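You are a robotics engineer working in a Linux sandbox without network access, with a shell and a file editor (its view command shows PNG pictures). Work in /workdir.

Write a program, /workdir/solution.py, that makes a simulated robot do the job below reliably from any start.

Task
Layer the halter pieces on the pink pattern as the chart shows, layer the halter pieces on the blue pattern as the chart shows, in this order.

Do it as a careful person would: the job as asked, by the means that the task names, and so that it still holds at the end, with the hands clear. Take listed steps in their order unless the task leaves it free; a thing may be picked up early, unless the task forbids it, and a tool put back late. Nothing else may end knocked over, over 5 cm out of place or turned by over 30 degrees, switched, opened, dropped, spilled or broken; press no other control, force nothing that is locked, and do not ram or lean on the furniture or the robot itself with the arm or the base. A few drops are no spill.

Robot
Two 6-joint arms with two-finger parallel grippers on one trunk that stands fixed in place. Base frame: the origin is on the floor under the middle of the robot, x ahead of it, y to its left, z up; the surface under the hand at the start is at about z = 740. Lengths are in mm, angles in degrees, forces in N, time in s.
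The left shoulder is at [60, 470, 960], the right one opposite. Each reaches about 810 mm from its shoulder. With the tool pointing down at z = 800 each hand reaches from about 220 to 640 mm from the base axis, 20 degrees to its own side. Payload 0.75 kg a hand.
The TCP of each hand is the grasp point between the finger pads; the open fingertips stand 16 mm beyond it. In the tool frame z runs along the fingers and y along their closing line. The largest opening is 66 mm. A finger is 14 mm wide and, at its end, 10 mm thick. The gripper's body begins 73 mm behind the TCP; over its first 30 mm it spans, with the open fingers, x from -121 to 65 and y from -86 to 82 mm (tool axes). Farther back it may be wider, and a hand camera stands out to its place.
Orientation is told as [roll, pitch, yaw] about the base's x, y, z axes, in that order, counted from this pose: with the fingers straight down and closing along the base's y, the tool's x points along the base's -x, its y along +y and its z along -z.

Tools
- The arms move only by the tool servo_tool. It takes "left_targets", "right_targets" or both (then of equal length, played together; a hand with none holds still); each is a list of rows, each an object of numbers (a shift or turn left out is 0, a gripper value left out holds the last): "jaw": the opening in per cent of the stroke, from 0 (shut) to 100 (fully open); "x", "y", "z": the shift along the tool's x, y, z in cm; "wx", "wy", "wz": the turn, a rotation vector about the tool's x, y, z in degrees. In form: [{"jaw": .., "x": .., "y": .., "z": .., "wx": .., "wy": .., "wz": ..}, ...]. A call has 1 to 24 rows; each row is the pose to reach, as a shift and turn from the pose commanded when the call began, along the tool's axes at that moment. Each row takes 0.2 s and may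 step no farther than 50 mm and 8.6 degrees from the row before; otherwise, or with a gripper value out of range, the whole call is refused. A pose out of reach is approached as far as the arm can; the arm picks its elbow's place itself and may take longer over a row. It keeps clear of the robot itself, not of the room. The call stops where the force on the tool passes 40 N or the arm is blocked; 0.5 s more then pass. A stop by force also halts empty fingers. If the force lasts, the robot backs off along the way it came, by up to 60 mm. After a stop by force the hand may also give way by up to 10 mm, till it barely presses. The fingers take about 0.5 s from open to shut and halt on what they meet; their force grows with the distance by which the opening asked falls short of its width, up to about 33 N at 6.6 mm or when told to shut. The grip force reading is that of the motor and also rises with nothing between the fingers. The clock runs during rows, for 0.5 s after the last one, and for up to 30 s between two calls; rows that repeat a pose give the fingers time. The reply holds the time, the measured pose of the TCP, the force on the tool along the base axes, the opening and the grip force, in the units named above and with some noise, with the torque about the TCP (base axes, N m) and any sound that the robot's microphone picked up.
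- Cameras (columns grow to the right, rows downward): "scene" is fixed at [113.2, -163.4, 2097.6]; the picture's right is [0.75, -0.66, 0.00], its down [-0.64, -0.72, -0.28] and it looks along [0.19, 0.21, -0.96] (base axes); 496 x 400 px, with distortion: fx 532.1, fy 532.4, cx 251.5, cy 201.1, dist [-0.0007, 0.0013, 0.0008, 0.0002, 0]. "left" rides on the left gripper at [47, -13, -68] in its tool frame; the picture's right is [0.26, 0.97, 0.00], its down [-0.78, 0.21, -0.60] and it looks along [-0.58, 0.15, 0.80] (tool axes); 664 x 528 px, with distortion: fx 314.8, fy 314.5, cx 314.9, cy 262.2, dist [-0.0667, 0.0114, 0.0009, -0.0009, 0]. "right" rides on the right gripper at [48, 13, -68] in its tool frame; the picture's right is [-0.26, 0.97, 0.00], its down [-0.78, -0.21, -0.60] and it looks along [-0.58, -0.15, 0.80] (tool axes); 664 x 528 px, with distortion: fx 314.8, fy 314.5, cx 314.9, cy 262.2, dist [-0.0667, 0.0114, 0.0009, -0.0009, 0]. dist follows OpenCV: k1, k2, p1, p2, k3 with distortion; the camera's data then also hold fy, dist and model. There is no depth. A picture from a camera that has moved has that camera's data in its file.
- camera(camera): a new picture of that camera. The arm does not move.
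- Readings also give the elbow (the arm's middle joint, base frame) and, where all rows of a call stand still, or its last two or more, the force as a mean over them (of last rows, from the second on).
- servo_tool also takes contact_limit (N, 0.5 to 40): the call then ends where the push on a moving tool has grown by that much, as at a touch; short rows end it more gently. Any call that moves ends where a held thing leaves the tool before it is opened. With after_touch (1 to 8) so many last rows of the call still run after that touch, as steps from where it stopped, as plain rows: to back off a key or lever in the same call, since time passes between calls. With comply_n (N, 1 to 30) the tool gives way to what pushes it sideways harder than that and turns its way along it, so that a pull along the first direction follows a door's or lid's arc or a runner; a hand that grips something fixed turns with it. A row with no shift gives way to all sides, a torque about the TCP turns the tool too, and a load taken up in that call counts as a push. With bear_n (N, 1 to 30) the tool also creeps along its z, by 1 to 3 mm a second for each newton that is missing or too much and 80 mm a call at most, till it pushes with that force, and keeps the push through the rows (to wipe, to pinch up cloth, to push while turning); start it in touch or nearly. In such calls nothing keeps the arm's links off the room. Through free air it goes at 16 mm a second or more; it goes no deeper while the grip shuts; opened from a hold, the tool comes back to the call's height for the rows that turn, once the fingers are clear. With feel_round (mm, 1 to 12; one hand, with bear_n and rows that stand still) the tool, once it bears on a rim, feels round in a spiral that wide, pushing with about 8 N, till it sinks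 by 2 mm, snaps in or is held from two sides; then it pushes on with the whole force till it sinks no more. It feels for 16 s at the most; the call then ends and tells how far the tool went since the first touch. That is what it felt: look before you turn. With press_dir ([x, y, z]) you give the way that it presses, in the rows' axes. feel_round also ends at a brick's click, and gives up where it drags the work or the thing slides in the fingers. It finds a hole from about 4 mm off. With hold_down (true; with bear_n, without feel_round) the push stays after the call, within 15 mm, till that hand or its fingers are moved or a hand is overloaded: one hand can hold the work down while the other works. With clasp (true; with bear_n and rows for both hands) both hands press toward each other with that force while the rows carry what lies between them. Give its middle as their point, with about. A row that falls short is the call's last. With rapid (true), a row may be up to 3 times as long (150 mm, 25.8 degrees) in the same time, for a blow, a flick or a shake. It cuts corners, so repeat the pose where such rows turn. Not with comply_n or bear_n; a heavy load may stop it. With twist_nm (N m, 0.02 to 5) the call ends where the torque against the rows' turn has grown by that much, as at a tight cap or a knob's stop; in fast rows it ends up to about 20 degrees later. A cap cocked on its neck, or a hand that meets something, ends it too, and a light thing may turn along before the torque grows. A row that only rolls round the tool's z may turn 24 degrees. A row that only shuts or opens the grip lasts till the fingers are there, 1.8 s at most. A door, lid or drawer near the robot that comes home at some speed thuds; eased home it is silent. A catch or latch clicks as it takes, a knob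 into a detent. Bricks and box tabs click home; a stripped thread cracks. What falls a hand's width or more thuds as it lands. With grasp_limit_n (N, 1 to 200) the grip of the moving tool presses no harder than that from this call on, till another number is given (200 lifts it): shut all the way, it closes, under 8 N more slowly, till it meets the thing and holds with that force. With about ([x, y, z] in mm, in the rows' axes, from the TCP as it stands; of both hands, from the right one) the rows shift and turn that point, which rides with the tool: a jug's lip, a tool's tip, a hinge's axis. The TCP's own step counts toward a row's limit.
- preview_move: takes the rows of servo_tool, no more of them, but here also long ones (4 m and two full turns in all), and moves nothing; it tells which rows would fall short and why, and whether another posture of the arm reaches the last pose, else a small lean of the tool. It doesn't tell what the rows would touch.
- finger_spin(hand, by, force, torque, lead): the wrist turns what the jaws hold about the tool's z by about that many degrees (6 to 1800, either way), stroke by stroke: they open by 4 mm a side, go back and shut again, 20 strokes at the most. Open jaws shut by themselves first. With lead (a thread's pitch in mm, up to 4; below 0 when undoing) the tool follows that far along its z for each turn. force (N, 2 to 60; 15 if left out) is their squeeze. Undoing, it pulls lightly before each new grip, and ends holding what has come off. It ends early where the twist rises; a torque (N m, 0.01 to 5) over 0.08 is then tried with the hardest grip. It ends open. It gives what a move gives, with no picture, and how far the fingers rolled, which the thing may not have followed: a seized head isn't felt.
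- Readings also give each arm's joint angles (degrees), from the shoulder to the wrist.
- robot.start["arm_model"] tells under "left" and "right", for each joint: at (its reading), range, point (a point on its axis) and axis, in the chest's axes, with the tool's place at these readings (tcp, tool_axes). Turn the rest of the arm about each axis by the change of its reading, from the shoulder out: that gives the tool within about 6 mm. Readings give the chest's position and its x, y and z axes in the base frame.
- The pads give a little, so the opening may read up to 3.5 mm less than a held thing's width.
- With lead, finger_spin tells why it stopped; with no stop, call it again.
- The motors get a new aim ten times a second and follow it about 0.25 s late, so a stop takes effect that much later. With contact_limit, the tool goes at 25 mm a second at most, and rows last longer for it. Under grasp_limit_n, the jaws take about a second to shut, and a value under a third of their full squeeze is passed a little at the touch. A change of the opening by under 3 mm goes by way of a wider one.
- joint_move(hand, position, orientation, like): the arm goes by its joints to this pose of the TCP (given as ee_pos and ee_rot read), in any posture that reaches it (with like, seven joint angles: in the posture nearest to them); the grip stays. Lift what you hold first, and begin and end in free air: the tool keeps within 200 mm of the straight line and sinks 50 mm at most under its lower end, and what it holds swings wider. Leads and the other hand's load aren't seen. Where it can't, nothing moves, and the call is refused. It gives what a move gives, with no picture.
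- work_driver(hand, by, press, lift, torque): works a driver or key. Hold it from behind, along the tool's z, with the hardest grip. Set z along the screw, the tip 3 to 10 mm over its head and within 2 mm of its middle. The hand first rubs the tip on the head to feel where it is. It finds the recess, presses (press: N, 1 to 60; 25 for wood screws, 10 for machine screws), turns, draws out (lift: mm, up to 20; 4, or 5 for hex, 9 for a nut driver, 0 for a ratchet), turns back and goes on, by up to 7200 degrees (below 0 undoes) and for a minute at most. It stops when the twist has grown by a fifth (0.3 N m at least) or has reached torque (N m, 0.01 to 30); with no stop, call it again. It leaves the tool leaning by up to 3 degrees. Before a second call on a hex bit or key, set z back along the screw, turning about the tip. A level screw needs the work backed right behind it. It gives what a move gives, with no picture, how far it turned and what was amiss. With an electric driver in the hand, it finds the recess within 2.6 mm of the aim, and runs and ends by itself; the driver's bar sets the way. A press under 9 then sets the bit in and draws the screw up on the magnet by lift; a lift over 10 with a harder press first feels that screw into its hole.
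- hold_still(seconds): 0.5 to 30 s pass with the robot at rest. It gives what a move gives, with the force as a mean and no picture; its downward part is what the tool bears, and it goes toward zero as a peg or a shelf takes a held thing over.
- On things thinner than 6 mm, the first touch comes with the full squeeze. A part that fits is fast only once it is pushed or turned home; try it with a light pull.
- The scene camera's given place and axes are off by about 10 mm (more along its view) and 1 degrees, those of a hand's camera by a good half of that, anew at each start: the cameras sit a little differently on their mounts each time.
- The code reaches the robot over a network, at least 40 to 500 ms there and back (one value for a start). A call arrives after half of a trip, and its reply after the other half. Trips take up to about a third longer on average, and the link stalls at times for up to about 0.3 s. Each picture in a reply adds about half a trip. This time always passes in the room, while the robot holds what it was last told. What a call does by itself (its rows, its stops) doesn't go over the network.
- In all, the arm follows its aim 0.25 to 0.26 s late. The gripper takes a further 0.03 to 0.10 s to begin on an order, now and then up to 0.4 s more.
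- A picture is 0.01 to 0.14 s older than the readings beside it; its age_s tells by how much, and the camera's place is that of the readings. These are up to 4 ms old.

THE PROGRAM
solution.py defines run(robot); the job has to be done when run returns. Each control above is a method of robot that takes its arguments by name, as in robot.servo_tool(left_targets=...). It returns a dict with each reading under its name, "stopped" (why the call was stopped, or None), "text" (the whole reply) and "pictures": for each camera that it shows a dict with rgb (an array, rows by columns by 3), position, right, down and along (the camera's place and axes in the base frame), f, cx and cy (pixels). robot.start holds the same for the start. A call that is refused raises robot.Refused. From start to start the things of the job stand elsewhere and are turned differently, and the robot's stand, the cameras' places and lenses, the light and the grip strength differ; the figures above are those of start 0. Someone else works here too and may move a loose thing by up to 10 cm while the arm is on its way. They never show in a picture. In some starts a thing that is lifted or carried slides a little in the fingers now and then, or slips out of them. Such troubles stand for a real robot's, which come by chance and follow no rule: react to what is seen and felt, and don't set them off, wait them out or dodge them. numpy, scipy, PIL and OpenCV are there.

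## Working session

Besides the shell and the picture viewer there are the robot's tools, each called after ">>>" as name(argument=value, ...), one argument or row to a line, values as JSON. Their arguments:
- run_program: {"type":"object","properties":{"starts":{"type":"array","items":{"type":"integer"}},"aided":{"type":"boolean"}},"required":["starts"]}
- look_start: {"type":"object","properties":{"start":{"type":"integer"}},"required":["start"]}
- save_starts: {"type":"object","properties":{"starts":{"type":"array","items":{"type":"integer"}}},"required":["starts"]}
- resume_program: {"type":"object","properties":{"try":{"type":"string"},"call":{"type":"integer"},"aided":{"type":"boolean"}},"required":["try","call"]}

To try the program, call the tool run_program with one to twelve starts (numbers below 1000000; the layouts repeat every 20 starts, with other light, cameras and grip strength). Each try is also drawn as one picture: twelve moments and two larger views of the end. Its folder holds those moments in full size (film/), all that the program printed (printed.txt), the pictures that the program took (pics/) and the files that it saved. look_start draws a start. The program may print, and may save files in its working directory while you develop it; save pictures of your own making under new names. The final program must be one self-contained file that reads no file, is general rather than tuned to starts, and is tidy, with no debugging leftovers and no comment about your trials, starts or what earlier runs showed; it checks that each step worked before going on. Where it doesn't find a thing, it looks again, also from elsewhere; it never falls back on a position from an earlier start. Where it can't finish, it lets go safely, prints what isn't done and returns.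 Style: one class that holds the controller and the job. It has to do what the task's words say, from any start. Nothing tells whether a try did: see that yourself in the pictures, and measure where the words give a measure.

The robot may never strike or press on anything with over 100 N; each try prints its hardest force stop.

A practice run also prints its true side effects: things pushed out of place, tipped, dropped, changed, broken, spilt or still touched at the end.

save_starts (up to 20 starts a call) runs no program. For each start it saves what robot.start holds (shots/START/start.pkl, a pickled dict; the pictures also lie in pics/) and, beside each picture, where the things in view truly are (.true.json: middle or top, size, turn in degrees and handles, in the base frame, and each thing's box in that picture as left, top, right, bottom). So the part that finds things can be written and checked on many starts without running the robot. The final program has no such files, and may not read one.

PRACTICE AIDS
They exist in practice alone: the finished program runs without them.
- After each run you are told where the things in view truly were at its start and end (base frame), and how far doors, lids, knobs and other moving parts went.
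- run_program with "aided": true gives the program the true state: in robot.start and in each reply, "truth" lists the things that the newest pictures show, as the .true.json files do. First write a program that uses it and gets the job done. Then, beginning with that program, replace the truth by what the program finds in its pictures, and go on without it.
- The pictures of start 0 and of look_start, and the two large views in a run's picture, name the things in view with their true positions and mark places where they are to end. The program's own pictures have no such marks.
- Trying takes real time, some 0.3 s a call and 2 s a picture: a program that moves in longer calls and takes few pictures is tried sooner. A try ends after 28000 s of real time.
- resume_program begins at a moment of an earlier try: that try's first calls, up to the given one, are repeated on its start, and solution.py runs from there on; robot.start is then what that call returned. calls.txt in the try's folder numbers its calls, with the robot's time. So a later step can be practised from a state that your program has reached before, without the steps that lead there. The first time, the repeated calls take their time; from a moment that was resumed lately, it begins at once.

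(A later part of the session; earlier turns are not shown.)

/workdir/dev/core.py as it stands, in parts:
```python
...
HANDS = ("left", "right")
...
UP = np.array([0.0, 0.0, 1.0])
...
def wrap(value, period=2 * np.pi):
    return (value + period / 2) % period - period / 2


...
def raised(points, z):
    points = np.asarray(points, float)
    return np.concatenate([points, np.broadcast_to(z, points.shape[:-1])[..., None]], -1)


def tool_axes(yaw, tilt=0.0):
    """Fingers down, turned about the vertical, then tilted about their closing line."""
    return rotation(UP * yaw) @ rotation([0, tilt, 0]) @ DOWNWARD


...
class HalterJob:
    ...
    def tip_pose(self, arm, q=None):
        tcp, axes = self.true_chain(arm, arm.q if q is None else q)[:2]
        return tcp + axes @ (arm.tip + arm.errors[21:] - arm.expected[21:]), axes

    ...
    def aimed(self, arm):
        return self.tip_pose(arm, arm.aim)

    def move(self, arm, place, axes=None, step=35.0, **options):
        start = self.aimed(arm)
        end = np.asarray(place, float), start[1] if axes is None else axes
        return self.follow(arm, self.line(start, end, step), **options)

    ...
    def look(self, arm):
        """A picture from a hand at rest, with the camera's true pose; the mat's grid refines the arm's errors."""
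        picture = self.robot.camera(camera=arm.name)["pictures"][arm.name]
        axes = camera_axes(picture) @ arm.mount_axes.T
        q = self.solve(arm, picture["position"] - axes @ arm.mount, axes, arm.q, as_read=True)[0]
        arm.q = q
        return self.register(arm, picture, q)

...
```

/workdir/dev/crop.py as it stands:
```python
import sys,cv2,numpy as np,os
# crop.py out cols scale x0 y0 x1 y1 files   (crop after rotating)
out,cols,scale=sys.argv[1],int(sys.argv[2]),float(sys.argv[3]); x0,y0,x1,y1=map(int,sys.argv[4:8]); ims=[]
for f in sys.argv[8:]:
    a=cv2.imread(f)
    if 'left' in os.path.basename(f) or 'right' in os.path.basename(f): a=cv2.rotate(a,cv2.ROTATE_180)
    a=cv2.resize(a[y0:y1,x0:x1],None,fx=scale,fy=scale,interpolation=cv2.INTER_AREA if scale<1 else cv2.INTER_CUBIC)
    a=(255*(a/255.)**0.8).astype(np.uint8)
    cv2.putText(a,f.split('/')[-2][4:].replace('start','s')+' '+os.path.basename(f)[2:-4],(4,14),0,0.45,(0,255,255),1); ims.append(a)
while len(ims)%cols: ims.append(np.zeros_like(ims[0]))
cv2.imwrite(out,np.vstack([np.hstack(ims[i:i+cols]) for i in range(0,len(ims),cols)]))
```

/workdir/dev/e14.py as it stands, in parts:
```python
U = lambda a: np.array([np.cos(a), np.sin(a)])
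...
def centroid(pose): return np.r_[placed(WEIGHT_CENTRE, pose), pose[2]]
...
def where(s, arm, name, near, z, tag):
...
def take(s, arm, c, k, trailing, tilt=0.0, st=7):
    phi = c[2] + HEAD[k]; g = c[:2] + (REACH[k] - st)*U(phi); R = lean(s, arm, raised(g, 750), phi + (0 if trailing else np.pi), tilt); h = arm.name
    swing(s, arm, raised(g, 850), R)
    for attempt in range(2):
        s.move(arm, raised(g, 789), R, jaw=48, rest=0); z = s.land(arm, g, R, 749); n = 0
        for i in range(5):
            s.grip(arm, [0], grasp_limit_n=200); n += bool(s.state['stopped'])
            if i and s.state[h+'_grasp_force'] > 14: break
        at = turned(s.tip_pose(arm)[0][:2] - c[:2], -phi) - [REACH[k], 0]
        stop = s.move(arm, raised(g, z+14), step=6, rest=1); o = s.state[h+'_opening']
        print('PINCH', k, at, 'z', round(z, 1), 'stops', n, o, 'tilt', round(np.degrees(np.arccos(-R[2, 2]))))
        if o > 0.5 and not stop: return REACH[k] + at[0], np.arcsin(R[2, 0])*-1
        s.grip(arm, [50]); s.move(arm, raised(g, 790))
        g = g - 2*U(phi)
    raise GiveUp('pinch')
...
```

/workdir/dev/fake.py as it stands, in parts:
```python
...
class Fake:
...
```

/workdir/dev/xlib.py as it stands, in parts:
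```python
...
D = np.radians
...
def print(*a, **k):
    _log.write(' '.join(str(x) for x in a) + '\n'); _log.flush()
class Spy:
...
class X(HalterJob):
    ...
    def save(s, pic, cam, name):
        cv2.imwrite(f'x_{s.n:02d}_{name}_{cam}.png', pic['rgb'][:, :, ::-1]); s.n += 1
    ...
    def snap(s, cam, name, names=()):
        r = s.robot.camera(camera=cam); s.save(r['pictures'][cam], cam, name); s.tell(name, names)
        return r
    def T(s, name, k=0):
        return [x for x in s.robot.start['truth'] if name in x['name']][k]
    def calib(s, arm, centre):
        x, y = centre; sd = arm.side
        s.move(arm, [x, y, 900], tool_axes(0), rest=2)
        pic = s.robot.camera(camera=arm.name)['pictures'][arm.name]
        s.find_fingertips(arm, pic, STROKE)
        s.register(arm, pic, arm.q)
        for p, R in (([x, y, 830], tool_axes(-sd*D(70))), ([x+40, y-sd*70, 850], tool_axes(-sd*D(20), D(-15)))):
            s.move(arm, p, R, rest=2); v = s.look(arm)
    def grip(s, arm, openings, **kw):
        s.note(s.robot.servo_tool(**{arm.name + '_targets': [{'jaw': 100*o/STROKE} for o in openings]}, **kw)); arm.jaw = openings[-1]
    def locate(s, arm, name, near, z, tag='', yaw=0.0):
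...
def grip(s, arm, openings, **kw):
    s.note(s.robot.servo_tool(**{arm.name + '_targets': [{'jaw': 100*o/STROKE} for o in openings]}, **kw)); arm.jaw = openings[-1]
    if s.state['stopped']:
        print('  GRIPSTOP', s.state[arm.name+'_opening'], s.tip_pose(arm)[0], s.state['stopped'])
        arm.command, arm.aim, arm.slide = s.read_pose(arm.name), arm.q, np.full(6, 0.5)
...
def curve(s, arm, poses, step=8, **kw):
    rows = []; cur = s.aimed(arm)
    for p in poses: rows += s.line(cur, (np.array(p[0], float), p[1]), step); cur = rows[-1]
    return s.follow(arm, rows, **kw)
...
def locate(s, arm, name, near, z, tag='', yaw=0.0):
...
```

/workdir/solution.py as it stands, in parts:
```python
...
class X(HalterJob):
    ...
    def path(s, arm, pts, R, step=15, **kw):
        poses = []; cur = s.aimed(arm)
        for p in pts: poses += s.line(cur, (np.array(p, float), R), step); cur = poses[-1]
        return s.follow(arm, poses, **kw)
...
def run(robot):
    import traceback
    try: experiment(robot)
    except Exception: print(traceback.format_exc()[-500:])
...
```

View /workdir/tmp/a.png

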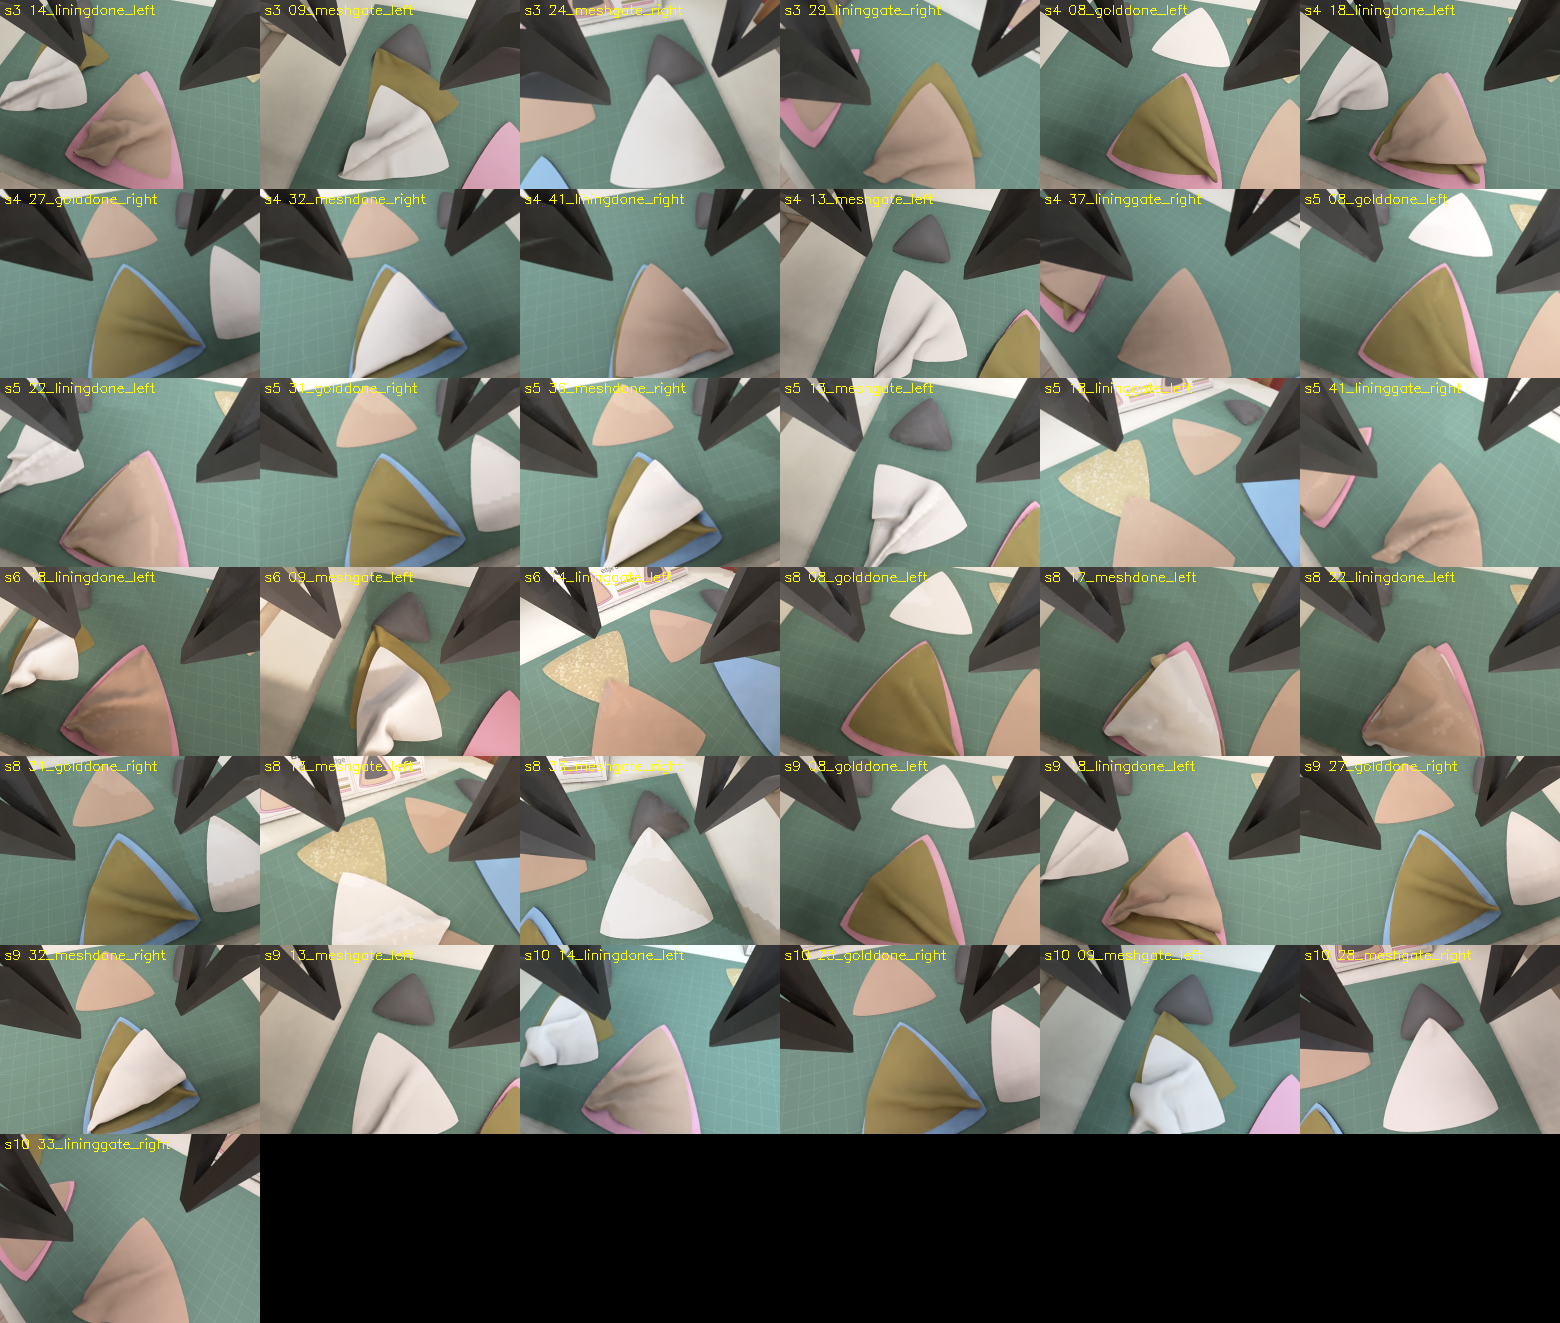

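```bash
cd /workdir; python dev/crop.py tmp/a.png 6 0.5 80 150 600 528 runs/018_start{3,4,5,6,8,9,10}/x_*flipped_*.png runs/018_start{3,6,8}/x_*backmid_{l,r}*.png runs/018_start{3,6}/x_*over_*.png; grep -h -E "T over|T flipped gold" runs/018_start{3,4,5,6,8,9,10}/log.txt | cut -c5-130; ls shots/16/pics
```

```text
 over gold [380, 297, 759] [[389 218 753] [405 237 764] [397 352 758] [311 322 750]] 788.0
 flipped gold [392, 299, 753] [[402 215 750] [454 357 773] [435 359 757] [311 322 750]] 775.0
 over gold [377, -35, 757] [[390 -116 750] [423 -64 765] [384 20 760] [308 5 750]] 786.0
 flipped gold [387, -30, 750] [[377 -107 750] [402 -104 750] [462 21 754] [308 5 750]] 754.0
 over gold [363, 305, 756] [[374 223 750] [412 288 768] [366 359 761] [290 342 750]] 790.0
 flipped gold [369, 309, 750] [[367 226 750] [392 243 750] [443 361 756] [290 342 750]] 758.0
 over gold [369, -24, 759] [[391 -100 750] [422 -32 769] [339 27 761] [293 8 750]] 784.0
 flipped gold [376, -15, 750] [[391 -100 750] [445 45 752] [318 22 750] [295 2 750]] 754.0
 over gold [361, 308, 756] [[368 226 750] [412 290 759] [365 360 764] [290 349 750]] 784.0
 flipped gold [367, 312, 750] [[361 230 750] [387 245 750] [443 361 758] [290 349 750]] 759.0
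 over gold [373, -30, 756] [[383 -110 750] [423 -46 766] [367 25 760] [304 12 750]] 783.0
 flipped gold [381, -25, 750] [[382 -110 750] [458 25 751] [319 18 750] [304 5 750]] 754.0
 over gold [366, 304, 757] [[375 224 750] [412 276 756] [391 346 754] [299 344 750]] 783.0
 flipped gold [372, 309, 751] [[361 232 750] [386 235 750] [446 359 762] [294 344 750]] 763.0
 over gold [373, -30, 756] [[378 -110 750] [420 -60 756] [374 25 754] [309 18 750]] 783.0
 flipped gold [371, -27, 754] [[372 -106 750] [405 -82 753] [399 23 760] [309 18 750]] 774.0
 over gold [352, 309, 756] [[354 226 750] [405 299 766] [343 362 762] [280 351 750]] 790.0
 flipped gold [357, 312, 750] [[342 235 750] [367 237 750] [435 359 750] [280 351 750]] 753.0
 over gold [365, -15, 761] [[358 -91 750] [415 -39 760] [330 46 761] [305 44 751]] 793.0
 flipped gold [375, -7, 750] [[358 -91 750] [457 20 751] [454 29 751] [306 44 750]] 754.0
 over gold [348, 297, 755] [[346 213 750] [401 285 765] [366 346 767] [277 341 750]] 787.0
 flipped gold [351, 299, 750] [[340 217 750] [366 231 750] [432 343 751] [277 341 750]] 753.0
 over gold [360, -34, 755] [[366 -115 750] [411 -53 760] [354 22 757] [290 9 750]] 782.0
 flipped gold [367, -29, 750] [[353 -105 750] [378 -104 750] [444 20 751] [290 9 750]] 754.0
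 over gold [358, 302, 756] [[356 219 750] [405 278 764] [377 353 769] [288 347 750]] 787.0
 flipped gold [362, 304, 750] [[356 219 750] [434 323 756] [441 347 760] [288 347 750]] 761.0
 over gold [358, -32, 757] [[368 -114 750] [412 -38 771] [345 21 762] [284 5 750]] 790.0
 flipped gold [363, -28, 750] [[362 -110 750] [386 -93 750] [437 25 750] [284 5 750]] 753.0
000_left.json
000_left.png
000_left.true.json
000_right.json
000_right.png
000_right.true.json
000_scene.json
000_scene.png
000_scene.true.json
```

View /workdir/tmp/a.png

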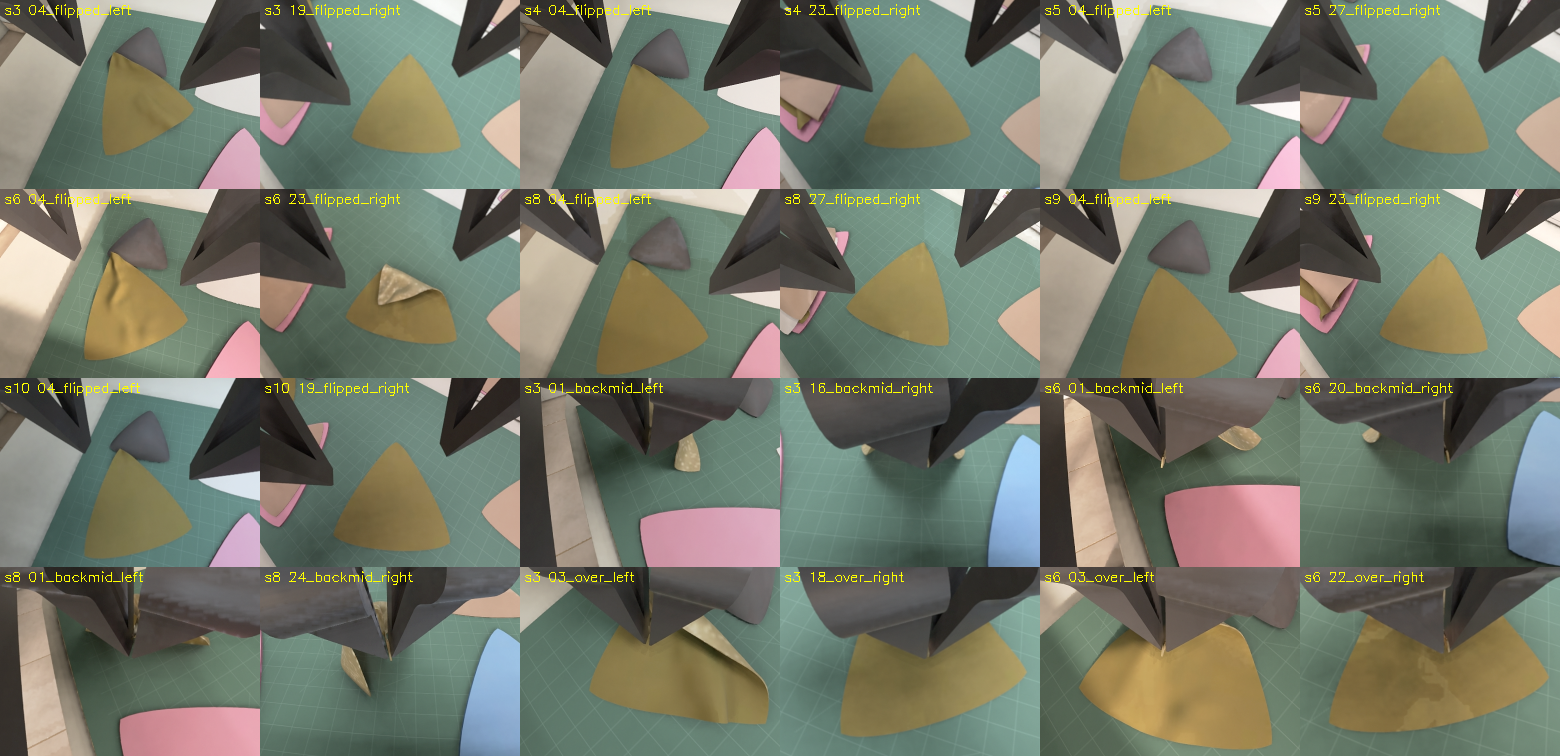

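```bash
cd /workdir; python - <<'E'
import cv2,numpy as np
ims=[]
for s in (16,19,0,3,2,15):
    a=cv2.imread(f'shots/{s}/pics/000_scene.png'); ims.append(cv2.resize(a,None,fx=1.1,fy=1.1,interpolation=cv2.INTER_CUBIC))
cv2.imwrite('tmp/a.png',np.vstack([np.hstack(ims[:3]),np.hstack(ims[3:])]))
E
python - <<'E'
import json
for s in (16,0,3):
    t=json.load(open(f'/workdir/shots/{s}/pics/000_scene.true.json'))
    t=t if isinstance(t,list) else t.get('things',t)
    print(s,[ (x['name'],x.get('centre'),x.get('size')) for x in t if not any(k in x['name'] for k in ('piece','pattern','cup'))])
E
```

```text
16 [('green work board', [350.0, 20.0, 744.0], [880.0, 370.0, 9.0]), ('black thumb nut', [665.0, -180.0, 1175.0], [25.0, 24.0, 12.0]), ('black thumb nut', [665.0, -240.0, 1175.0], [25.0, 24.0, 12.0]), ('winder bed', [710.0, 20.0, 1200.0], [260.0, 120.0, 62.0]), ('long green board', [730.0, 20.0, 1174.0], [760.0, 200.0, 29.0]), ('stop latch', [725.0, -304.0, 1173.0], [51.0, 18.0, 8.0])]
0 [('green work board', [450.0, 120.0, 744.0], [880.0, 370.0, 9.0]), ('black thumb nut', [765.0, -80.0, 1175.0], [25.0, 24.0, 12.0]), ('black thumb nut', [765.0, -140.0, 1175.0], [25.0, 24.0, 12.0])]
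3 [('green work board', [400.0, -30.0, 744.0], [880.0, 370.0, 9.0]), ('black thumb nut', [715.0, -230.0, 1175.0], [25.0, 24.0, 12.0]), ('black thumb nut', [715.0, -290.0, 1175.0], [25.0, 24.0, 12.0])]
```

View /workdir/tmp/a.png

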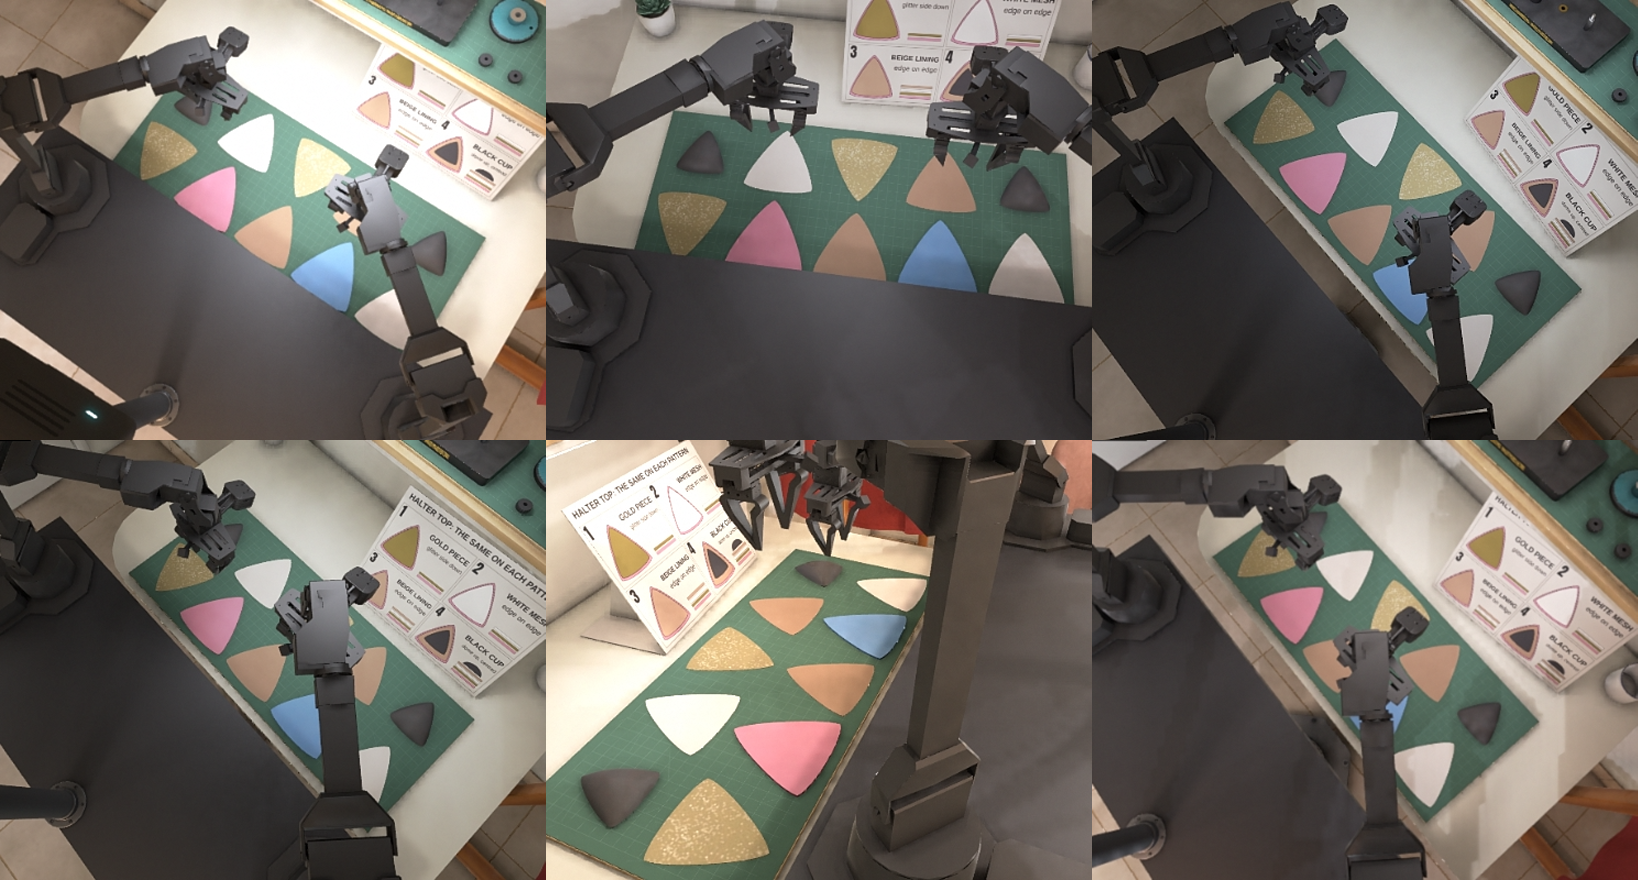

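```bash
cd /workdir; cat dev/e13.py; echo; head -c 2500 runs/017_start4/log.txt; echo; cat dev/sim/cloth.py | head -80
```

```text
END = ((104, 0, 46, 0, 0), (130, 0, 20, 0, 0), (144, 0, 5, 0, 0))
S = dict(
 U1=((10, 0, 125, 0, 0), (15, 0, 100, 0, 0), (60, 0, 75, 0, 0)) + END,
 U2=((-25, 0, 125, 0, 0), (-20, 0, 105, 0, 0), (30, 0, 98, 0, 0), (75, 0, 85, 0, 0), (115, 0, 58, 0, 0), (138, 0, 25, 0, 0), (144, 0, 5, 0, 0)),
 U3=((5, 0, 125, 0, 0), (10, 0, 105, 0, 0), (22, 30, 96, 0, 0), (36, -30, 90, 0, 0), (50, 30, 84, 0, 0), (64, -30, 77, 0, 0), (85, 15, 65, 0, 0)) + END,
 U4=((5, 0, 125, 0, 0), (10, 0, 105, 0, 0), (22, 0, 96, 0, 40), (36, 0, 90, 0, -40), (50, 0, 84, 0, 40), (64, 0, 77, 0, -40), (85, 0, 65, 0, 0)) + END,
 U5=((10, 0, 125, 38, 0), (15, 0, 88, 38, 0), (60, 0, 66, 38, 0), (104, 0, 42, 15, 0)) + END[1:],
 U6=((10, 0, 145, -30, 0), (15, 0, 118, -30, 0), (65, 0, 92, -30, 0), (108, 0, 56, -20, 0), (132, 0, 24, -10, 0), (144, 0, 5, 0, 0)),
 U7=((45, 0, 130, 0, 0), (40, 0, 100, 0, 0), (10, 0, 80, 0, 0), (-10, 0, 62, 0, 0), (40, 0, 62, 0, 0), (100, 0, 62, 0, 0), (135, 0, 50, 0, 0), (160, 0, 20, 0, 0), (168, 0, 5, 0, 0)),
 U8=((0, 0, 125, 0, 0), (25, 0, 100, 0, 0), (65, 0, 75, 0, 0)) + END,
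 F1=((-15, 0, 130, 0, 0), (-15, 0, 105, 0, 0), (-5, 0, 85, 0, 0), (30, 0, 65, 0, 0), (70, 0, 45, 0, 0), (115, 0, 22, 0, 0)))
def experiment(robot):
    s = X(Spy(robot)); rng = np.random.default_rng(int(robot.start['pictures']['left']['rgb'].sum()))
    arm = s.arms['right']; h = 'right'; P = np.array(s.T('blue')['centre'][:2]); s.calib(arm, P + [60, -60])
    for name, k in (('lining', 0), ('gold', 1), ('lining', 1), ('mesh', 1)):
        near = np.array(s.T(name, k)['centre'][:2]); pose, tz = s.locate(arm, name, near, 751); u = turned([1, 0], pose[2]); sg = -np.sign(u[0])
        if tz > 752: continue
        t0 = s.reach_tilt(arm, raised(placed([70, 0], pose), 750)); R = tool_axes(0, t0); d0 = np.degrees(t0)
        ok, g, z = s.straddle(arm, pose, 7, R)
        if not ok: s.grip(arm, [50]); s.move(arm, raised(g, 850)); continue
        def way(pts): return [(raised(p, z + dz), tool_axes(D(yw), s.reach_tilt(arm, raised(p, z + dz), D(yw), D(t)))) for p, dz, t, yw in pts]
        s.curve(arm, way([(g - u*a, b, 0, 0) for a, b in ((30, 45), (70, 95), (80, 150))]), step=12, rest=0)
        for var in rng.permutation(list(S)):
            d = np.array([-sg, 0.0]) * (-1 if var[0] == 'F' else 1); v = turned(d, np.pi/2); b = np.array([250.0 if d[0] > 0 else 400, -40.0])
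            pts = [(b + d*a + v*l, dz, -sg*c, yw) for a, l, dz, c, yw in S[var]]
            s.curve(arm, way([(pts[0][0], 150, pts[0][2], 0)]), step=20, rest=0); s.curve(arm, way(pts[:1]), rest=2); hang = s.shape(arm, name, 'hang' + var)
            s.curve(arm, way(pts[1:]), step=45 if var == 'U8' else 9, rest=1)
            print('R', name, k, var, hang.split('/')[0], s.flatness(arm, name, 'end' + var, d)); e = pts[-1][0]
            s.curve(arm, way([(e - d*30, 48, 0, 0), (e - d*85, 105, 0, 0), (e - d*95, 150, 0, 0)]), step=14, rest=0)
            if s.state[h + '_opening'] < 0.5: print('LOST'); break
        s.curve(arm, way([([320, -210], 160, 0, 0), ([320, -210], 90, 0, 0)]), step=25, rest=0); s.grip(arm, [50]); s.move(arm, [350, -150, 900])

  piece [314.1 -27.6] 0.0 100 100 top 750.0
   land 749.0:5 748.9:8 xy [0.1 0.7]
PINCH st 7 [-6.3  1.4] stops 0 (1.4, 24.1) 1.6 
R lining 0 U4 w89 {'w': 88, 'z': 22, 'a': -89, 'l': -6}
R lining 0 U8 w82 {'w': 63, 'z': 22, 'a': -90, 'l': -8}
R lining 0 U5 w83 {'w': 71, 'z': 12, 'a': -91, 'l': -5}
R lining 0 U7 w82 {'w': 81, 'z': 18, 'a': -87, 'l': -23}
R lining 0 U2 w86 {'w': 71, 'z': 7, 'a': -91, 'l': 9}
R lining 0 F1 w81 {'w': 97, 'z': 13, 'a': -31, 'l': -23}
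R lining 0 U1 w79 {'w': 95, 'z': 5, 'a': -93, 'l': 7}
R lining 0 U6 w89 {'w': 105, 'z': 9, 'a': -82, 'l': -30}
R lining 0 U3 w107 {'w': 140, 'z': 2, 'a': -87, 'l': -21}
  piece [490.7 -27.2] -180.0 46 46 top 750.0
   land 749.7:6 749.6:8 xy [ 0.1 -1.1]
PINCH st 7 [-7.2  1.3] stops 0 (2.1, 22.8) 2.1 
R gold 1 U8 w76 {'w': 115, 'z': 7, 'a': -77, 'l': -13}
R gold 1 U3 w89 {'w': 104, 'z': 6, 'a': -79, 'l': -16}
R gold 1 U7 w89 {'w': 107, 'z': 6, 'a': -80, 'l': -8}
R gold 1 U4 w93 {'w': 90, 'z': 6, 'a': -80, 'l': -12}
R gold 1 U1 w87 {'w': 95, 'z': 6, 'a': -81, 'l': -5}
R gold 1 F1 w86 {'w': 85, 'z': 9, 'a': -4, 'l': -2}
R gold 1 U6 w83 {'w': 95, 'z': 6, 'a': -80, 'l': -6}
R gold 1 U5 w46 {'w': 91, 'z': 9, 'a': -78, 'l': -8}
R gold 1 U2 w91 {'w': 93, 'z': 8, 'a': -79, 'l': -6}
  piece [ 490.6 -201.2] -0.1 106 106 top 750.0
   land 750.2:4 750.0:4 749.0:5 748.9:8 xy [2.2 0.5]
PINCH st 7 [-3.6  1.3] stops 0 (0.5, 23.1) 0.4 
  piece [ 314.2 -374.6] -0.1 100 100 top 750.0
   land 750.5:5 749.5:5 749.2:8 749.1:10 xy [-1.   0.1]
PINCH st 7 [-7.5  0.8] stops 0 (1.4, 24.1) 1.4 
R mesh 1 F1 w142 {'w': 145, 'z': 7, 'a': -19, 'l': -2}
R mesh 1 U2 w145 {'w': 145, 'z': 3, 'a': -82, 'l': -2}
R mesh 1 U3 w144 {'w': 145, 'z': 3, 'a': -83, 'l': -5}
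R mesh 1 U1 w146 {'w': 144, 'z': 3, 'a': -83, 'l': -1}
R mesh 1 U8 w146 {'w': 145, 'z': 3, 'a': -83, 'l': -1}
R mesh 1 U7 w145 {'w': 145, 'z': 3, 'a': -83, 'l': -1}
R mesh 1 U5 w141 {'w': 143, 'z': 4, 'a': -85, 'l': 2}
R mesh 1 U4 w135 {'w': 144, 'z': 5, 'a': -84, 'l': -2}
R mesh 1 U6 w126 {'w': 144, 'z': 4, 'a': -83, 'l': -8}

import numpy as np, sys, cv2
sys.path.insert(0,'/workdir/dev')
from core import OUTLINE, rim, rotation
from scipy.spatial import Delaunay
from scipy import sparse
F=np.float32
def mesh(h=11.0, seed=0):
    rng=np.random.default_rng(seed); n=len(OUTLINE); ci=[0,11,n-11,n]; O=np.vstack([OUTLINE,OUTLINE[:1]]); B=[]
    for a,b in zip(ci[:-1],ci[1:]):
        P=O[a:b+1]; r=np.r_[0,np.cumsum(np.linalg.norm(np.diff(P,axis=0),axis=1))]; t=np.linspace(0,r[-1],int(round(r[-1]/(h*0.85)))+1)[:-1]
        B.append(np.c_[np.interp(t,r,P[:,0]),np.interp(t,r,P[:,1])])
    B=np.vstack(B); I=np.array([[(i+0.5*(j%2))*h,j*h*0.866] for i in range(-12,12) for j in range(-12,12)])
    a=rng.uniform(0,np.pi); I=(I+rng.uniform(0,h,2))@np.array([[np.cos(a),np.sin(a)],[-np.sin(a),np.cos(a)]])
    I=np.array([p for p in I if cv2.pointPolygonTest(OUTLINE.astype(F),tuple(map(float,p)),True)>0.55*h])
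    V=np.vstack([B,I])
    for k in range(8):
        T=Delaunay(V).simplices; A=area(V,T); T=T[np.abs(A)>3]
        E=np.unique(np.sort(np.vstack([T[:,[0,1]],T[:,[1,2]],T[:,[2,0]]]),1),axis=0)
        if k<7:
            S=np.zeros_like(V); c=np.zeros(len(V))
            for p,q in (E.T,E.T[::-1]): np.add.at(S,p,V[q]); np.add.at(c,p,1)
            V[len(B):]=(S/c[:,None])[len(B):]
    T=np.where((area(V,T)>0)[:,None],T,T[:,::-1])
    return V,T,E,len(B)
def area(V,T):
    a,b=V[T[:,1]]-V[T[:,0]],V[T[:,2]]-V[T[:,0]]; return (a[:,0]*b[:,1]-a[:,1]*b[:,0])/2
def bending(V,T,tip):
    d={}; K=np.zeros((len(V),)*2); A=area(V,T)
    for t,tri in enumerate(T):
        for i in range(3): d.setdefault(tuple(sorted((tri[i],tri[(i+1)%3]))),[]).append((t,tri[(i+2)%3]))
    def cot(a,b): return a@b/abs(a[0]*b[1]-a[1]*b[0])
    for (i,j),o in d.items():
        if len(o)<2: continue
        (t0,k),(t1,l)=o; e0=V[j]-V[i]
        c01,c02,c03,c04=cot(e0,V[k]-V[i]),cot(e0,V[l]-V[i]),cot(-e0,V[k]-V[j]),cot(-e0,V[l]-V[j])
        v=np.array([c03+c04,c01+c02,-c01-c03,-c02-c04]); ix=[i,j,k,l]; K[np.ix_(ix,ix)]+=np.outer(v,v)/(A[t0]+A[t1])*(1+tip*np.exp(-(np.linalg.norm((V[i]+V[j])/2-[75,0])/28)**2))
    return K
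G=9810.
class Cloth:
    """x: (n, 3, batch). Lb: bending length; apex +x."""
    def __init__(s,Lb,mu,h=11.0,seed=0,air=1.5,c=9000.,dt=5e-4,tip=3):
        s.V,s.T,s.E,s.nb=mesh(h,seed); n=len(s.V); s.Lb=np.asarray(Lb,float); s.B=len(s.Lb); s.mu=np.broadcast_to(mu,s.B).astype(F); s.dt=dt; s.air=air
        m=area(s.V,s.T).sum()/n
        s.K=sparse.csr_matrix((bending(s.V,s.T,tip)/m).astype(F)); s.kb=(G*s.Lb**3).astype(F)
        ne=len(s.E); s.D=sparse.csr_matrix((np.r_[np.ones(ne),-np.ones(ne)].astype(F),(np.r_[np.arange(ne),np.arange(ne)],s.E.T.ravel()))); s.Dt=s.D.T.tocsr()
        s.L=np.linalg.norm(s.D@s.V,axis=1).astype(F)[:,None]; s.ks=F(c*c/m)
        s.x=np.zeros((n,3,s.B),F); s.x[:,:2]=s.V[:,:,None]; s.v=s.x*0; s.held=np.zeros((n,s.B),bool); s.prev=None
        s.corners=[int(np.argmin(np.linalg.norm(s.V-p,axis=1))) for p in ([-63,73],[-63,-73],[-75,0],[75,0])]; s.floor=None
    def step(s):
        n=len(s.V); X=s.x.reshape(n,-1); e=(s.D@X).reshape(-1,3,s.B); l=np.sqrt((e*e).sum(1))
        if s.prev is None: s.prev=l
        f=s.ks*((l-s.L)+F(0.25)*(l-s.prev))/l; s.prev=l
        a=(s.Dt@(e*f[:,None]).reshape(len(e),-1)).reshape(n,3,-1)+(s.K@(X+F(1e-4)*s.v.reshape(n,-1))).reshape(n,3,-1)*s.kb
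        v=s.v; v*=F(1-s.air*s.dt); v-=a*F(s.dt); v[:,2]-=F(G*s.dt)
        j=np.maximum(-(s.x[:,2]/F(s.dt)+v[:,2]),0); v[:,2]+=j
        t=np.sqrt(v[:,0]**2+v[:,1]**2)+F(1e-6); k=np.maximum(1-s.mu*j/t,0); v[:,0]*=k; v[:,1]*=k
        s.x+=v*F(s.dt)
    def pinch(s,at,yaw,tilt,half=7.0,fold=55):
        """at (B,2); yaw, tilt (B,) in degrees"""
        s.pose=np.c_[at,np.zeros(s.B),yaw,tilt,np.zeros(s.B)].astype(float); R=axes(s.pose); N=int(0.5/s.dt)
        def local(): return np.einsum('nib,bij->njb',s.x-s.pose[:,:3].T,R)
        p=local(); s.x[:,2]+=(1.5*np.exp(-(p[:,0]**2+p[:,1]**2)/150)).astype(F); pad=(np.abs(p[:,0])<8)&(np.abs(p[:,1])<30)
        for i in range(N+300):
            w=max(2.0,22*(1-i/N))/2; s.step(); p=local(); d=(np.clip(p[:,1],-w,w)-p[:,1])*pad
            if i<N*0.6: s.v[:,2]+=(F(6*G*s.dt)*np.exp(-(p[:,1]**2)/30-np.maximum(np.abs(p[:,0])-10,0)**2/50)).astype(F)
            dd=(d[:,None]*R[:,:,1].T).astype(F); s.x+=dd; s.v+=dd/F(s.dt)*F(0.5); s.v*=F(0.995)
        s.held=pad; s.hi=np.nonzero(pad); s.loc=local()[s.hi[0],:,s.hi[1]]; s.aim=s.pose.copy(); s.mid=s.pose.copy()
    def go(s,pose,T):
        """pose: x y z yaw tilt roll; straight in T seconds, followed with a lag"""
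        pose=np.broadcast_to(pose,(s.B,6)); a0=s.aim.copy(); sub=20; N=max(1,int(round(T/s.dt/sub)))
        for i in range(N):
            s.aim=a0+(pose-a0)*(i+1)/N; k=s.dt*sub/0.07; s.mid+=(s.aim-s.mid)*k; s.pose=s.pose+(s.mid-s.pose)*k
            if s.hi is None:
                for _ in range(sub): s.step()
                continue
            tgt=(np.einsum('kij,kj->ki',axes(s.pose)[s.hi[1]],s.loc)+s.pose[s.hi[1],:3]).astype(F); cur=s.x[s.hi[0],:,s.hi[1]]; vel=(tgt-cur)/F(sub*s.dt)
            for q in range(sub):
                s.step(); s.x[s.hi[0],:,s.hi[1]]=cur+vel*F((q+1)*s.dt); s.v[s.hi[0],:,s.hi[1]]=vel
    def path(s,pts,speed=50):
        for p in pts:
```

```bash
cd /workdir; sed -n '1,/^def pitch/p' dev/e14.py | sed "s/round(np.degrees(np.arccos(-R\[2, 2\])))/int(np.degrees(np.arccos(min(1, -R[2, 2]))))/" > dev/ylib.py
cat > dev/e15.py <<'E'
G = dict(
 A=((-30, 872), (-18, 835), (5, 795), (40, 780)),
 B=((-30, 872), (-15, 850), (20, 810), (60, 785)),
 C=((-20, 872), (-15, 825), (0, 780), (30, 765)))
def corners(s, name, near):
    ts = [x for x in s.robot.truth if name in x['name']]
    t = min(ts, key=lambda x: np.linalg.norm(np.array(x['centre'][:2]) - near)); return t
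def experiment(robot):
    import traceback
    s = X(Spy(robot)); rng = np.random.default_rng(int(robot.start['pictures']['left']['rgb'].sum()))
    for n, pat in enumerate(('pink', 'blue')):
        P = np.array(s.T(pat)['centre'][:2]); s.calib(s.arms[HANDS[n]], P + [60, 60*(1 - 2*n)]); s.move(s.arms[HANDS[n]], [330, 400*(1 - 2*n), 930], tool_axes(0))
    for arm, eye, pat, n in ((s.arms['left'], s.arms['right'], 'pink', 0), (s.arms['right'], s.arms['left'], 'blue', 1)):
        P = np.array(s.T(pat)['centre'][:2]); pp, _ = s.locate(arm, pat, P, 753); s.off = pp[:2] - P
        target = centroid(pp); floor = 753; E = pp[0] - 112; y0 = pp[1]; h = arm.name
        s.move(eye, [290, y0 - 340*arm.side, 850], tool_axes(arm.side*D(100), D(-25)))
        for name in ('gold', 'mesh', 'lining'):
            try:
                flip = name == 'gold' or (name == 'lining' and rng.random() < 0.6); print('=====', pat, name, 'flip', flip)
                c, _ = where(s, arm, name, np.array(s.T(name, n)['centre'][:2]), 751, name)
                take(s, arm, c, 0, not flip); g, R = s.aimed(arm); u = raised(U(c[2]), 0)
                s.curve(arm, [(g - u*a + UP*b, R) for a, b in ((25, 35), (60, 85), (70, 150))], step=12, rest=0)
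                top = np.array([E + 60, y0, 920])
                if flip and name != 'gold': s.move(arm, (s.aimed(arm)[0] + top)/2, tool_axes(-arm.side*D(90)), step=20, rest=0)
                t0, t1 = (20, 25) if flip else (15, 0)
                for i, var in enumerate(rng.permutation(list(G))[:2 if name == 'mesh' else 3]):
                    if i: s.curve(arm, [(e + [-35, 0, 40], tool_axes(0, D(t1))), (e + [-85, 0, 95], tool_axes(0, D(t1))), (np.r_[e[0] - 95, y0, 920], tool_axes(0, D(t1)))], step=14, rest=0)
                    else: s.move(arm, top, tool_axes(0, D(t0)), step=20, rest=0)
                    pts = [(np.array([max(E + a, 170 if z > 860 else 182), y0, z]), tool_axes(0, D(t0))) for a, z in G[var]]
                    s.curve(arm, [(pts[0][0]*[1, 1, 0] + [0, 0, 920], pts[0][1])], step=14, rest=2)
                    if i == 0: s.snap(eye.name, name + 'a')
                    s.curve(arm, pts[:2], step=9, rest=1)
                    if i == 0: s.snap(eye.name, name + 'b')
                    s.curve(arm, pts[2:], step=9, rest=1)
                    if i == 0: s.snap(eye.name, name + 'c')
                    e = np.array([target[0] + (55 if flip else 82), y0, floor + (26 if flip else 14)])
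                    s.curve(arm, [(e, tool_axes(0, D(t1)))], step=9, rest=1)
                    v = s.look(arm); s.save(v.picture, h, name + var + 'end'); pickle.dump((v.picture, v.place, v.axes, s.robot.truth, s.tip_pose(arm), pp), open(f'v_{s.n-1:02d}_{name}end.pkl', 'wb'))
                    t = corners(s, name, target[:2]); q = np.array(t['corners']); q = q[:, :2] + s.off - pp[:2]; a, b = q[q[:, 1].argmax()], q[q[:, 1].argmin()]
                    print('LAY', name, int(flip), var, 'w', int(a[1] - b[1]), 'mid', (a + b)/2 - [-63, 0], 'dx', int(a[0] - b[0]), 'z', int(t['centre'][2] - floor), 'hand', (s.tip_pose(arm)[0] - e), s.state[h + '_opening'])
                    if s.state[h + '_opening'] < 0.5: break
                if not flip: e = np.array([target[0] + 85, y0, floor + 5]); s.move(arm, e, step=5)
                s.snap(eye.name, name + 'd'); s.grip(arm, [45]); s.move(arm, e + [25 if flip else 6, 0, 45], step=12, rest=0)
                c, tz = where(s, arm, name, target[:2], floor + 1.4, name + 'done')
                print('RESULT', name, int(flip), c[:2] - target[:2], 'ang', round(np.degrees(wrap(c[2] - target[2])), 1), s.fit)
            except Exception:
                print(traceback.format_exc()[-200:]); s.grip(arm, [50]); arm.aim = arm.q; s.move(arm, s.aimed(arm)[0] + [-20 if s.aimed(arm)[0][0] > 300 else 20, 0, 40])
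            floor += 1.4
        s.move(arm, s.aimed(arm)[0]*[1, 1, 0] + [0, 0, 900], rest=0); s.move(arm, [330, 400*arm.side, 930], tool_axes(0))
        s.move(eye, [330, 400*eye.side, 930], tool_axes(0))
E
cat dev/core.py dev/xlib.py dev/ylib.py dev/e15.py > solution.py; cat tmp/t.py; cat dev/fake.py
```

```text
import sys; sys.path[:0]=['/workdir','/workdir/dev']
import solution as m, fake, numpy as np
r=fake.Fake(4,m)
m.X.find_fingertips=lambda *a:1
o=m.where
def where(s,arm,name,near,z,tag):
    try: c,t=o(s,arm,name,near,z,tag)
    except Exception as e: raise
    return np.r_[near,np.pi if name=='gold' and tag=='gold' else 0],750
m.where=where
o2=m.result
def result(s,arm,name,goal,k,z,tag): o2(s,arm,name,goal,k,z,tag); return goal
m.result=result
m.run(r); print(r.t)
"""A kinematic stand-in for the robot, to catch plain errors before a run."""
import pickle, sys, copy, numpy as np, os
from scipy.spatial.transform import Rotation
class Fake:
    class Refused(Exception): pass
    def __init__(s, n, mod):
        s.start = pickle.load(open(f'/workdir/shots/{n}/start.pkl', 'rb')); s.m = mod; s.j = mod.HalterJob(s); s.state = dict(s.start); s.t = 0
        import json, glob
        s.start['truth'] = s.truth = json.load(open(glob.glob(f'/workdir/shots/{n}/pics/*scene*.true.json')[0]))['things']; s.start.setdefault('stopped', None)
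        s.cmd = {h: s.j.read_pose(h) for h in ('left', 'right')}; s.q = {h: s.j.arms[h].home for h in s.cmd}
    def servo_tool(s, left_targets=None, right_targets=None, **o):
        h = 'left' if left_targets else 'right'; rows = left_targets or right_targets; p0, R0 = s.cmd[h]; arm = s.j.arms[h]; assert len(rows) <= 24
        for r in rows:
            p = p0 + R0 @ (10*np.array([r.get(k, 0) for k in 'xyz'])); R = R0 @ s.m.rotation(np.radians([r.get('w' + k, 0) for k in 'xyz'])); s.t += 0.2
            s.q[h] = s.j.solve(arm, p, R, s.q[h], as_read=True)[0]; jaw = r.get('jaw', 0)
        s.cmd[h] = p, R; s.t += 0.8; st = dict(s.state); low = max(0, 750 - (p + 16*R[:, 2])[2]); p = p + [0, 0, low]
        st.update({h + '_ee_pos': p.tolist(), h + '_ee_rot': Rotation.from_matrix(R @ s.m.DOWNWARD).as_euler('xyz', degrees=True).tolist(), h + '_opening': max(1.5, jaw*0.66), h + '_grasp_force': 25. if jaw < 1 else 0., h + '_wrist_force': [0, 0, 4*low],
                   h + '_joint angles': np.degrees(np.insert(s.q[h], 2, 0)).tolist(), 'time_s': s.t, 'stopped': None, 'text': ''}); s.state = st; return st
    def camera(s, camera):
        pic = dict(s.start['pictures'][camera])
        if camera != 'scene':
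            arm = s.j.arms[camera]; p, R = s.cmd[camera]; A = R @ arm.mount_axes; pic.update(position=p + R @ arm.mount, right=A[:, 0], down=A[:, 1], along=A[:, 2], rgb=pic['rgb']*0 + 90)
        return dict(pictures={camera: pic}, truth=s.truth)
    def preview_move(s, **k): return dict(text='every row is in reach')
```

```bash
cd /workdir/tmp; cat > t.py <<'E'
import sys; sys.path[:0]=['/workdir','/workdir/dev']
import solution as m, fake, numpy as np
r=fake.Fake(int(sys.argv[1]),m)
m.X.find_fingertips=lambda *a:1
o=m.where
def where(s,arm,name,near,z,tag):
    c,t=o(s,arm,name,near,z,tag)
    return np.r_[near,np.pi if name=='gold' and tag=='gold' else 0],750
m.where=where
m.run(r); print(r.t)
E
cd w; rm -f *; python ../t.py 4; grep -v land log.txt | cut -c1-150; python ../t.py 0; grep -v -E "land|LAY" log.txt | cut -c1-150
```

```text
439.9999999999907
  pattern [312. 143.] 0.0 0 76 true [312. 143.]
===== pink gold flip True
PINCH 0 [-7.  0.] z 750.0 stops 0 1.5 tilt 0
LAY gold 1 A w 140 mid [113.5 170. ] dx -27 z -3 hand [-0.  0. -0.] 1.5
LAY gold 1 B w 140 mid [113.5 170. ] dx -27 z -3 hand [-0.  0. -0.] 1.5
LAY gold 1 C w 140 mid [113.5 170. ] dx -27 z -3 hand [-0.  0. -0.] 1.5
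RESULT gold 1 [0. 0.] ang 0.0 fit 0/120 top 750.0
===== pink mesh flip False
PINCH 0 [-7.  0.] z 749.7 stops 0 1.5 tilt 4
LAY mesh 0 B w 140 mid [189.  -3.] dx 26 z -4 hand [ 0.  -0.1 -0. ] 1.5
LAY mesh 0 C w 140 mid [189.  -3.] dx 26 z -4 hand [ 0.7 -0.8 -0. ] 1.5
RESULT mesh 0 [0. 0.] ang 0.0 fit 0/120 top 750.0
===== pink lining flip True
PINCH 0 [-7.  0.] z 750.4 stops 0 1.5 tilt 6
LAY lining 1 C w 140 mid [  13. -170.] dx -26 z -5 hand [-0.  0. -0.] 1.5
LAY lining 1 A w 140 mid [  13. -170.] dx -26 z -5 hand [-0.  0. -0.] 1.5
LAY lining 1 B w 140 mid [  13. -170.] dx -26 z -5 hand [-0.  0. -0.] 1.5
RESULT lining 1 [0. 0.] ang 0.0 fit 0/51 top 750.0
  pattern [ 312. -203.] 0.0 0 77 true [ 312. -203.]
===== blue gold flip True
PINCH 0 [-7.  0.] z 750.0 stops 0 1.5 tilt 0
^^^^^^^^^^^^^^
  File "/workdir/solution.py", line 239, in follow
    raise GiveUp(f"the {arm.name} hand cannot reach {np.round(place)}")
solution.GiveUp: the right hand cannot reach [468. -30. 832.]

===== blue mesh flip False
PINCH 0 [-7.  0.] z 750.0 stops 0 1.5 tilt 0
LAY mesh 0 A w 140 mid [  12.5 -170. ] dx -27 z -4 hand [ 0.8  0.7 -0. ] 1.5
LAY mesh 0 C w 140 mid [  12.5 -170. ] dx -27 z -4 hand [ 0.8  0.7 -0. ] 1.5
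RESULT mesh 0 [0. 0.] ang 0.0 fit 0/106 top 750.0
===== blue lining flip True
PINCH 0 [-7. -0.] z 750.0 stops 0 1.5 tilt 0
LAY lining 1 A w 140 mid [ 13. 176.] dx -26 z -5 hand [-0. -0. -0.] 1.5
LAY lining 1 C w 140 mid [ 13. 176.] dx -26 z -5 hand [-0. -0. -0.] 1.5
LAY lining 1 B w 140 mid [ 13. 176.] dx -26 z -5 hand [-0.8 -0.4  0.4] 1.5
RESULT lining 1 [0. 0.] ang 0.0 fit 0/60 top 750.0
345.79999999999364
  pattern [362. 293.] 0.0 0 76 true [362. 293.]
===== pink gold flip True
PINCH 0 [-7.  0.] z 750.0 stops 0 1.5 tilt 0
RESULT gold 1 [0. 0.] ang 0.0 fit 0/120 top 750.0
===== pink mesh flip False
PINCH 0 [-7.  0.] z 750.0 stops 0 1.5 tilt 0
RESULT mesh 0 [0. 0.] ang 0.0 fit 0/120 top 750.0
===== pink lining flip True
PINCH 0 [-7.6  0.6] z 750.0 stops 0 1.5 tilt 0
RESULT lining 1 [0. 0.] ang 0.0 fit 0/50 top 750.0
  pattern [362. -53.] 0.0 0 76 true [362. -53.]
===== blue gold flip True
piece', 'pattern', 'cup'])
                     ~~~~^^^^^^^^^^^^^^^^^^^^^^^^
  File "/workdir/solution.py", line 666, in lean
    raise GiveUp(f'reach {p}')
solution.GiveUp: reach [571.5 138.8 900. ]

===== blue mesh flip False
PINCH 0 [-7. -0.] z 750.0 stops 0 1.5 tilt 0
RESULT mesh 0 [0. 0.] ang 0.0 fit 0/108 top 750.0
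===== blue lining flip True
^^^^^^^^^^^^^^
  File "/workdir/solution.py", line 239, in follow
    raise GiveUp(f"the {arm.name} hand cannot reach {np.round(place)}")
solution.GiveUp: the right hand cannot reach [558. -41. 886.]
```

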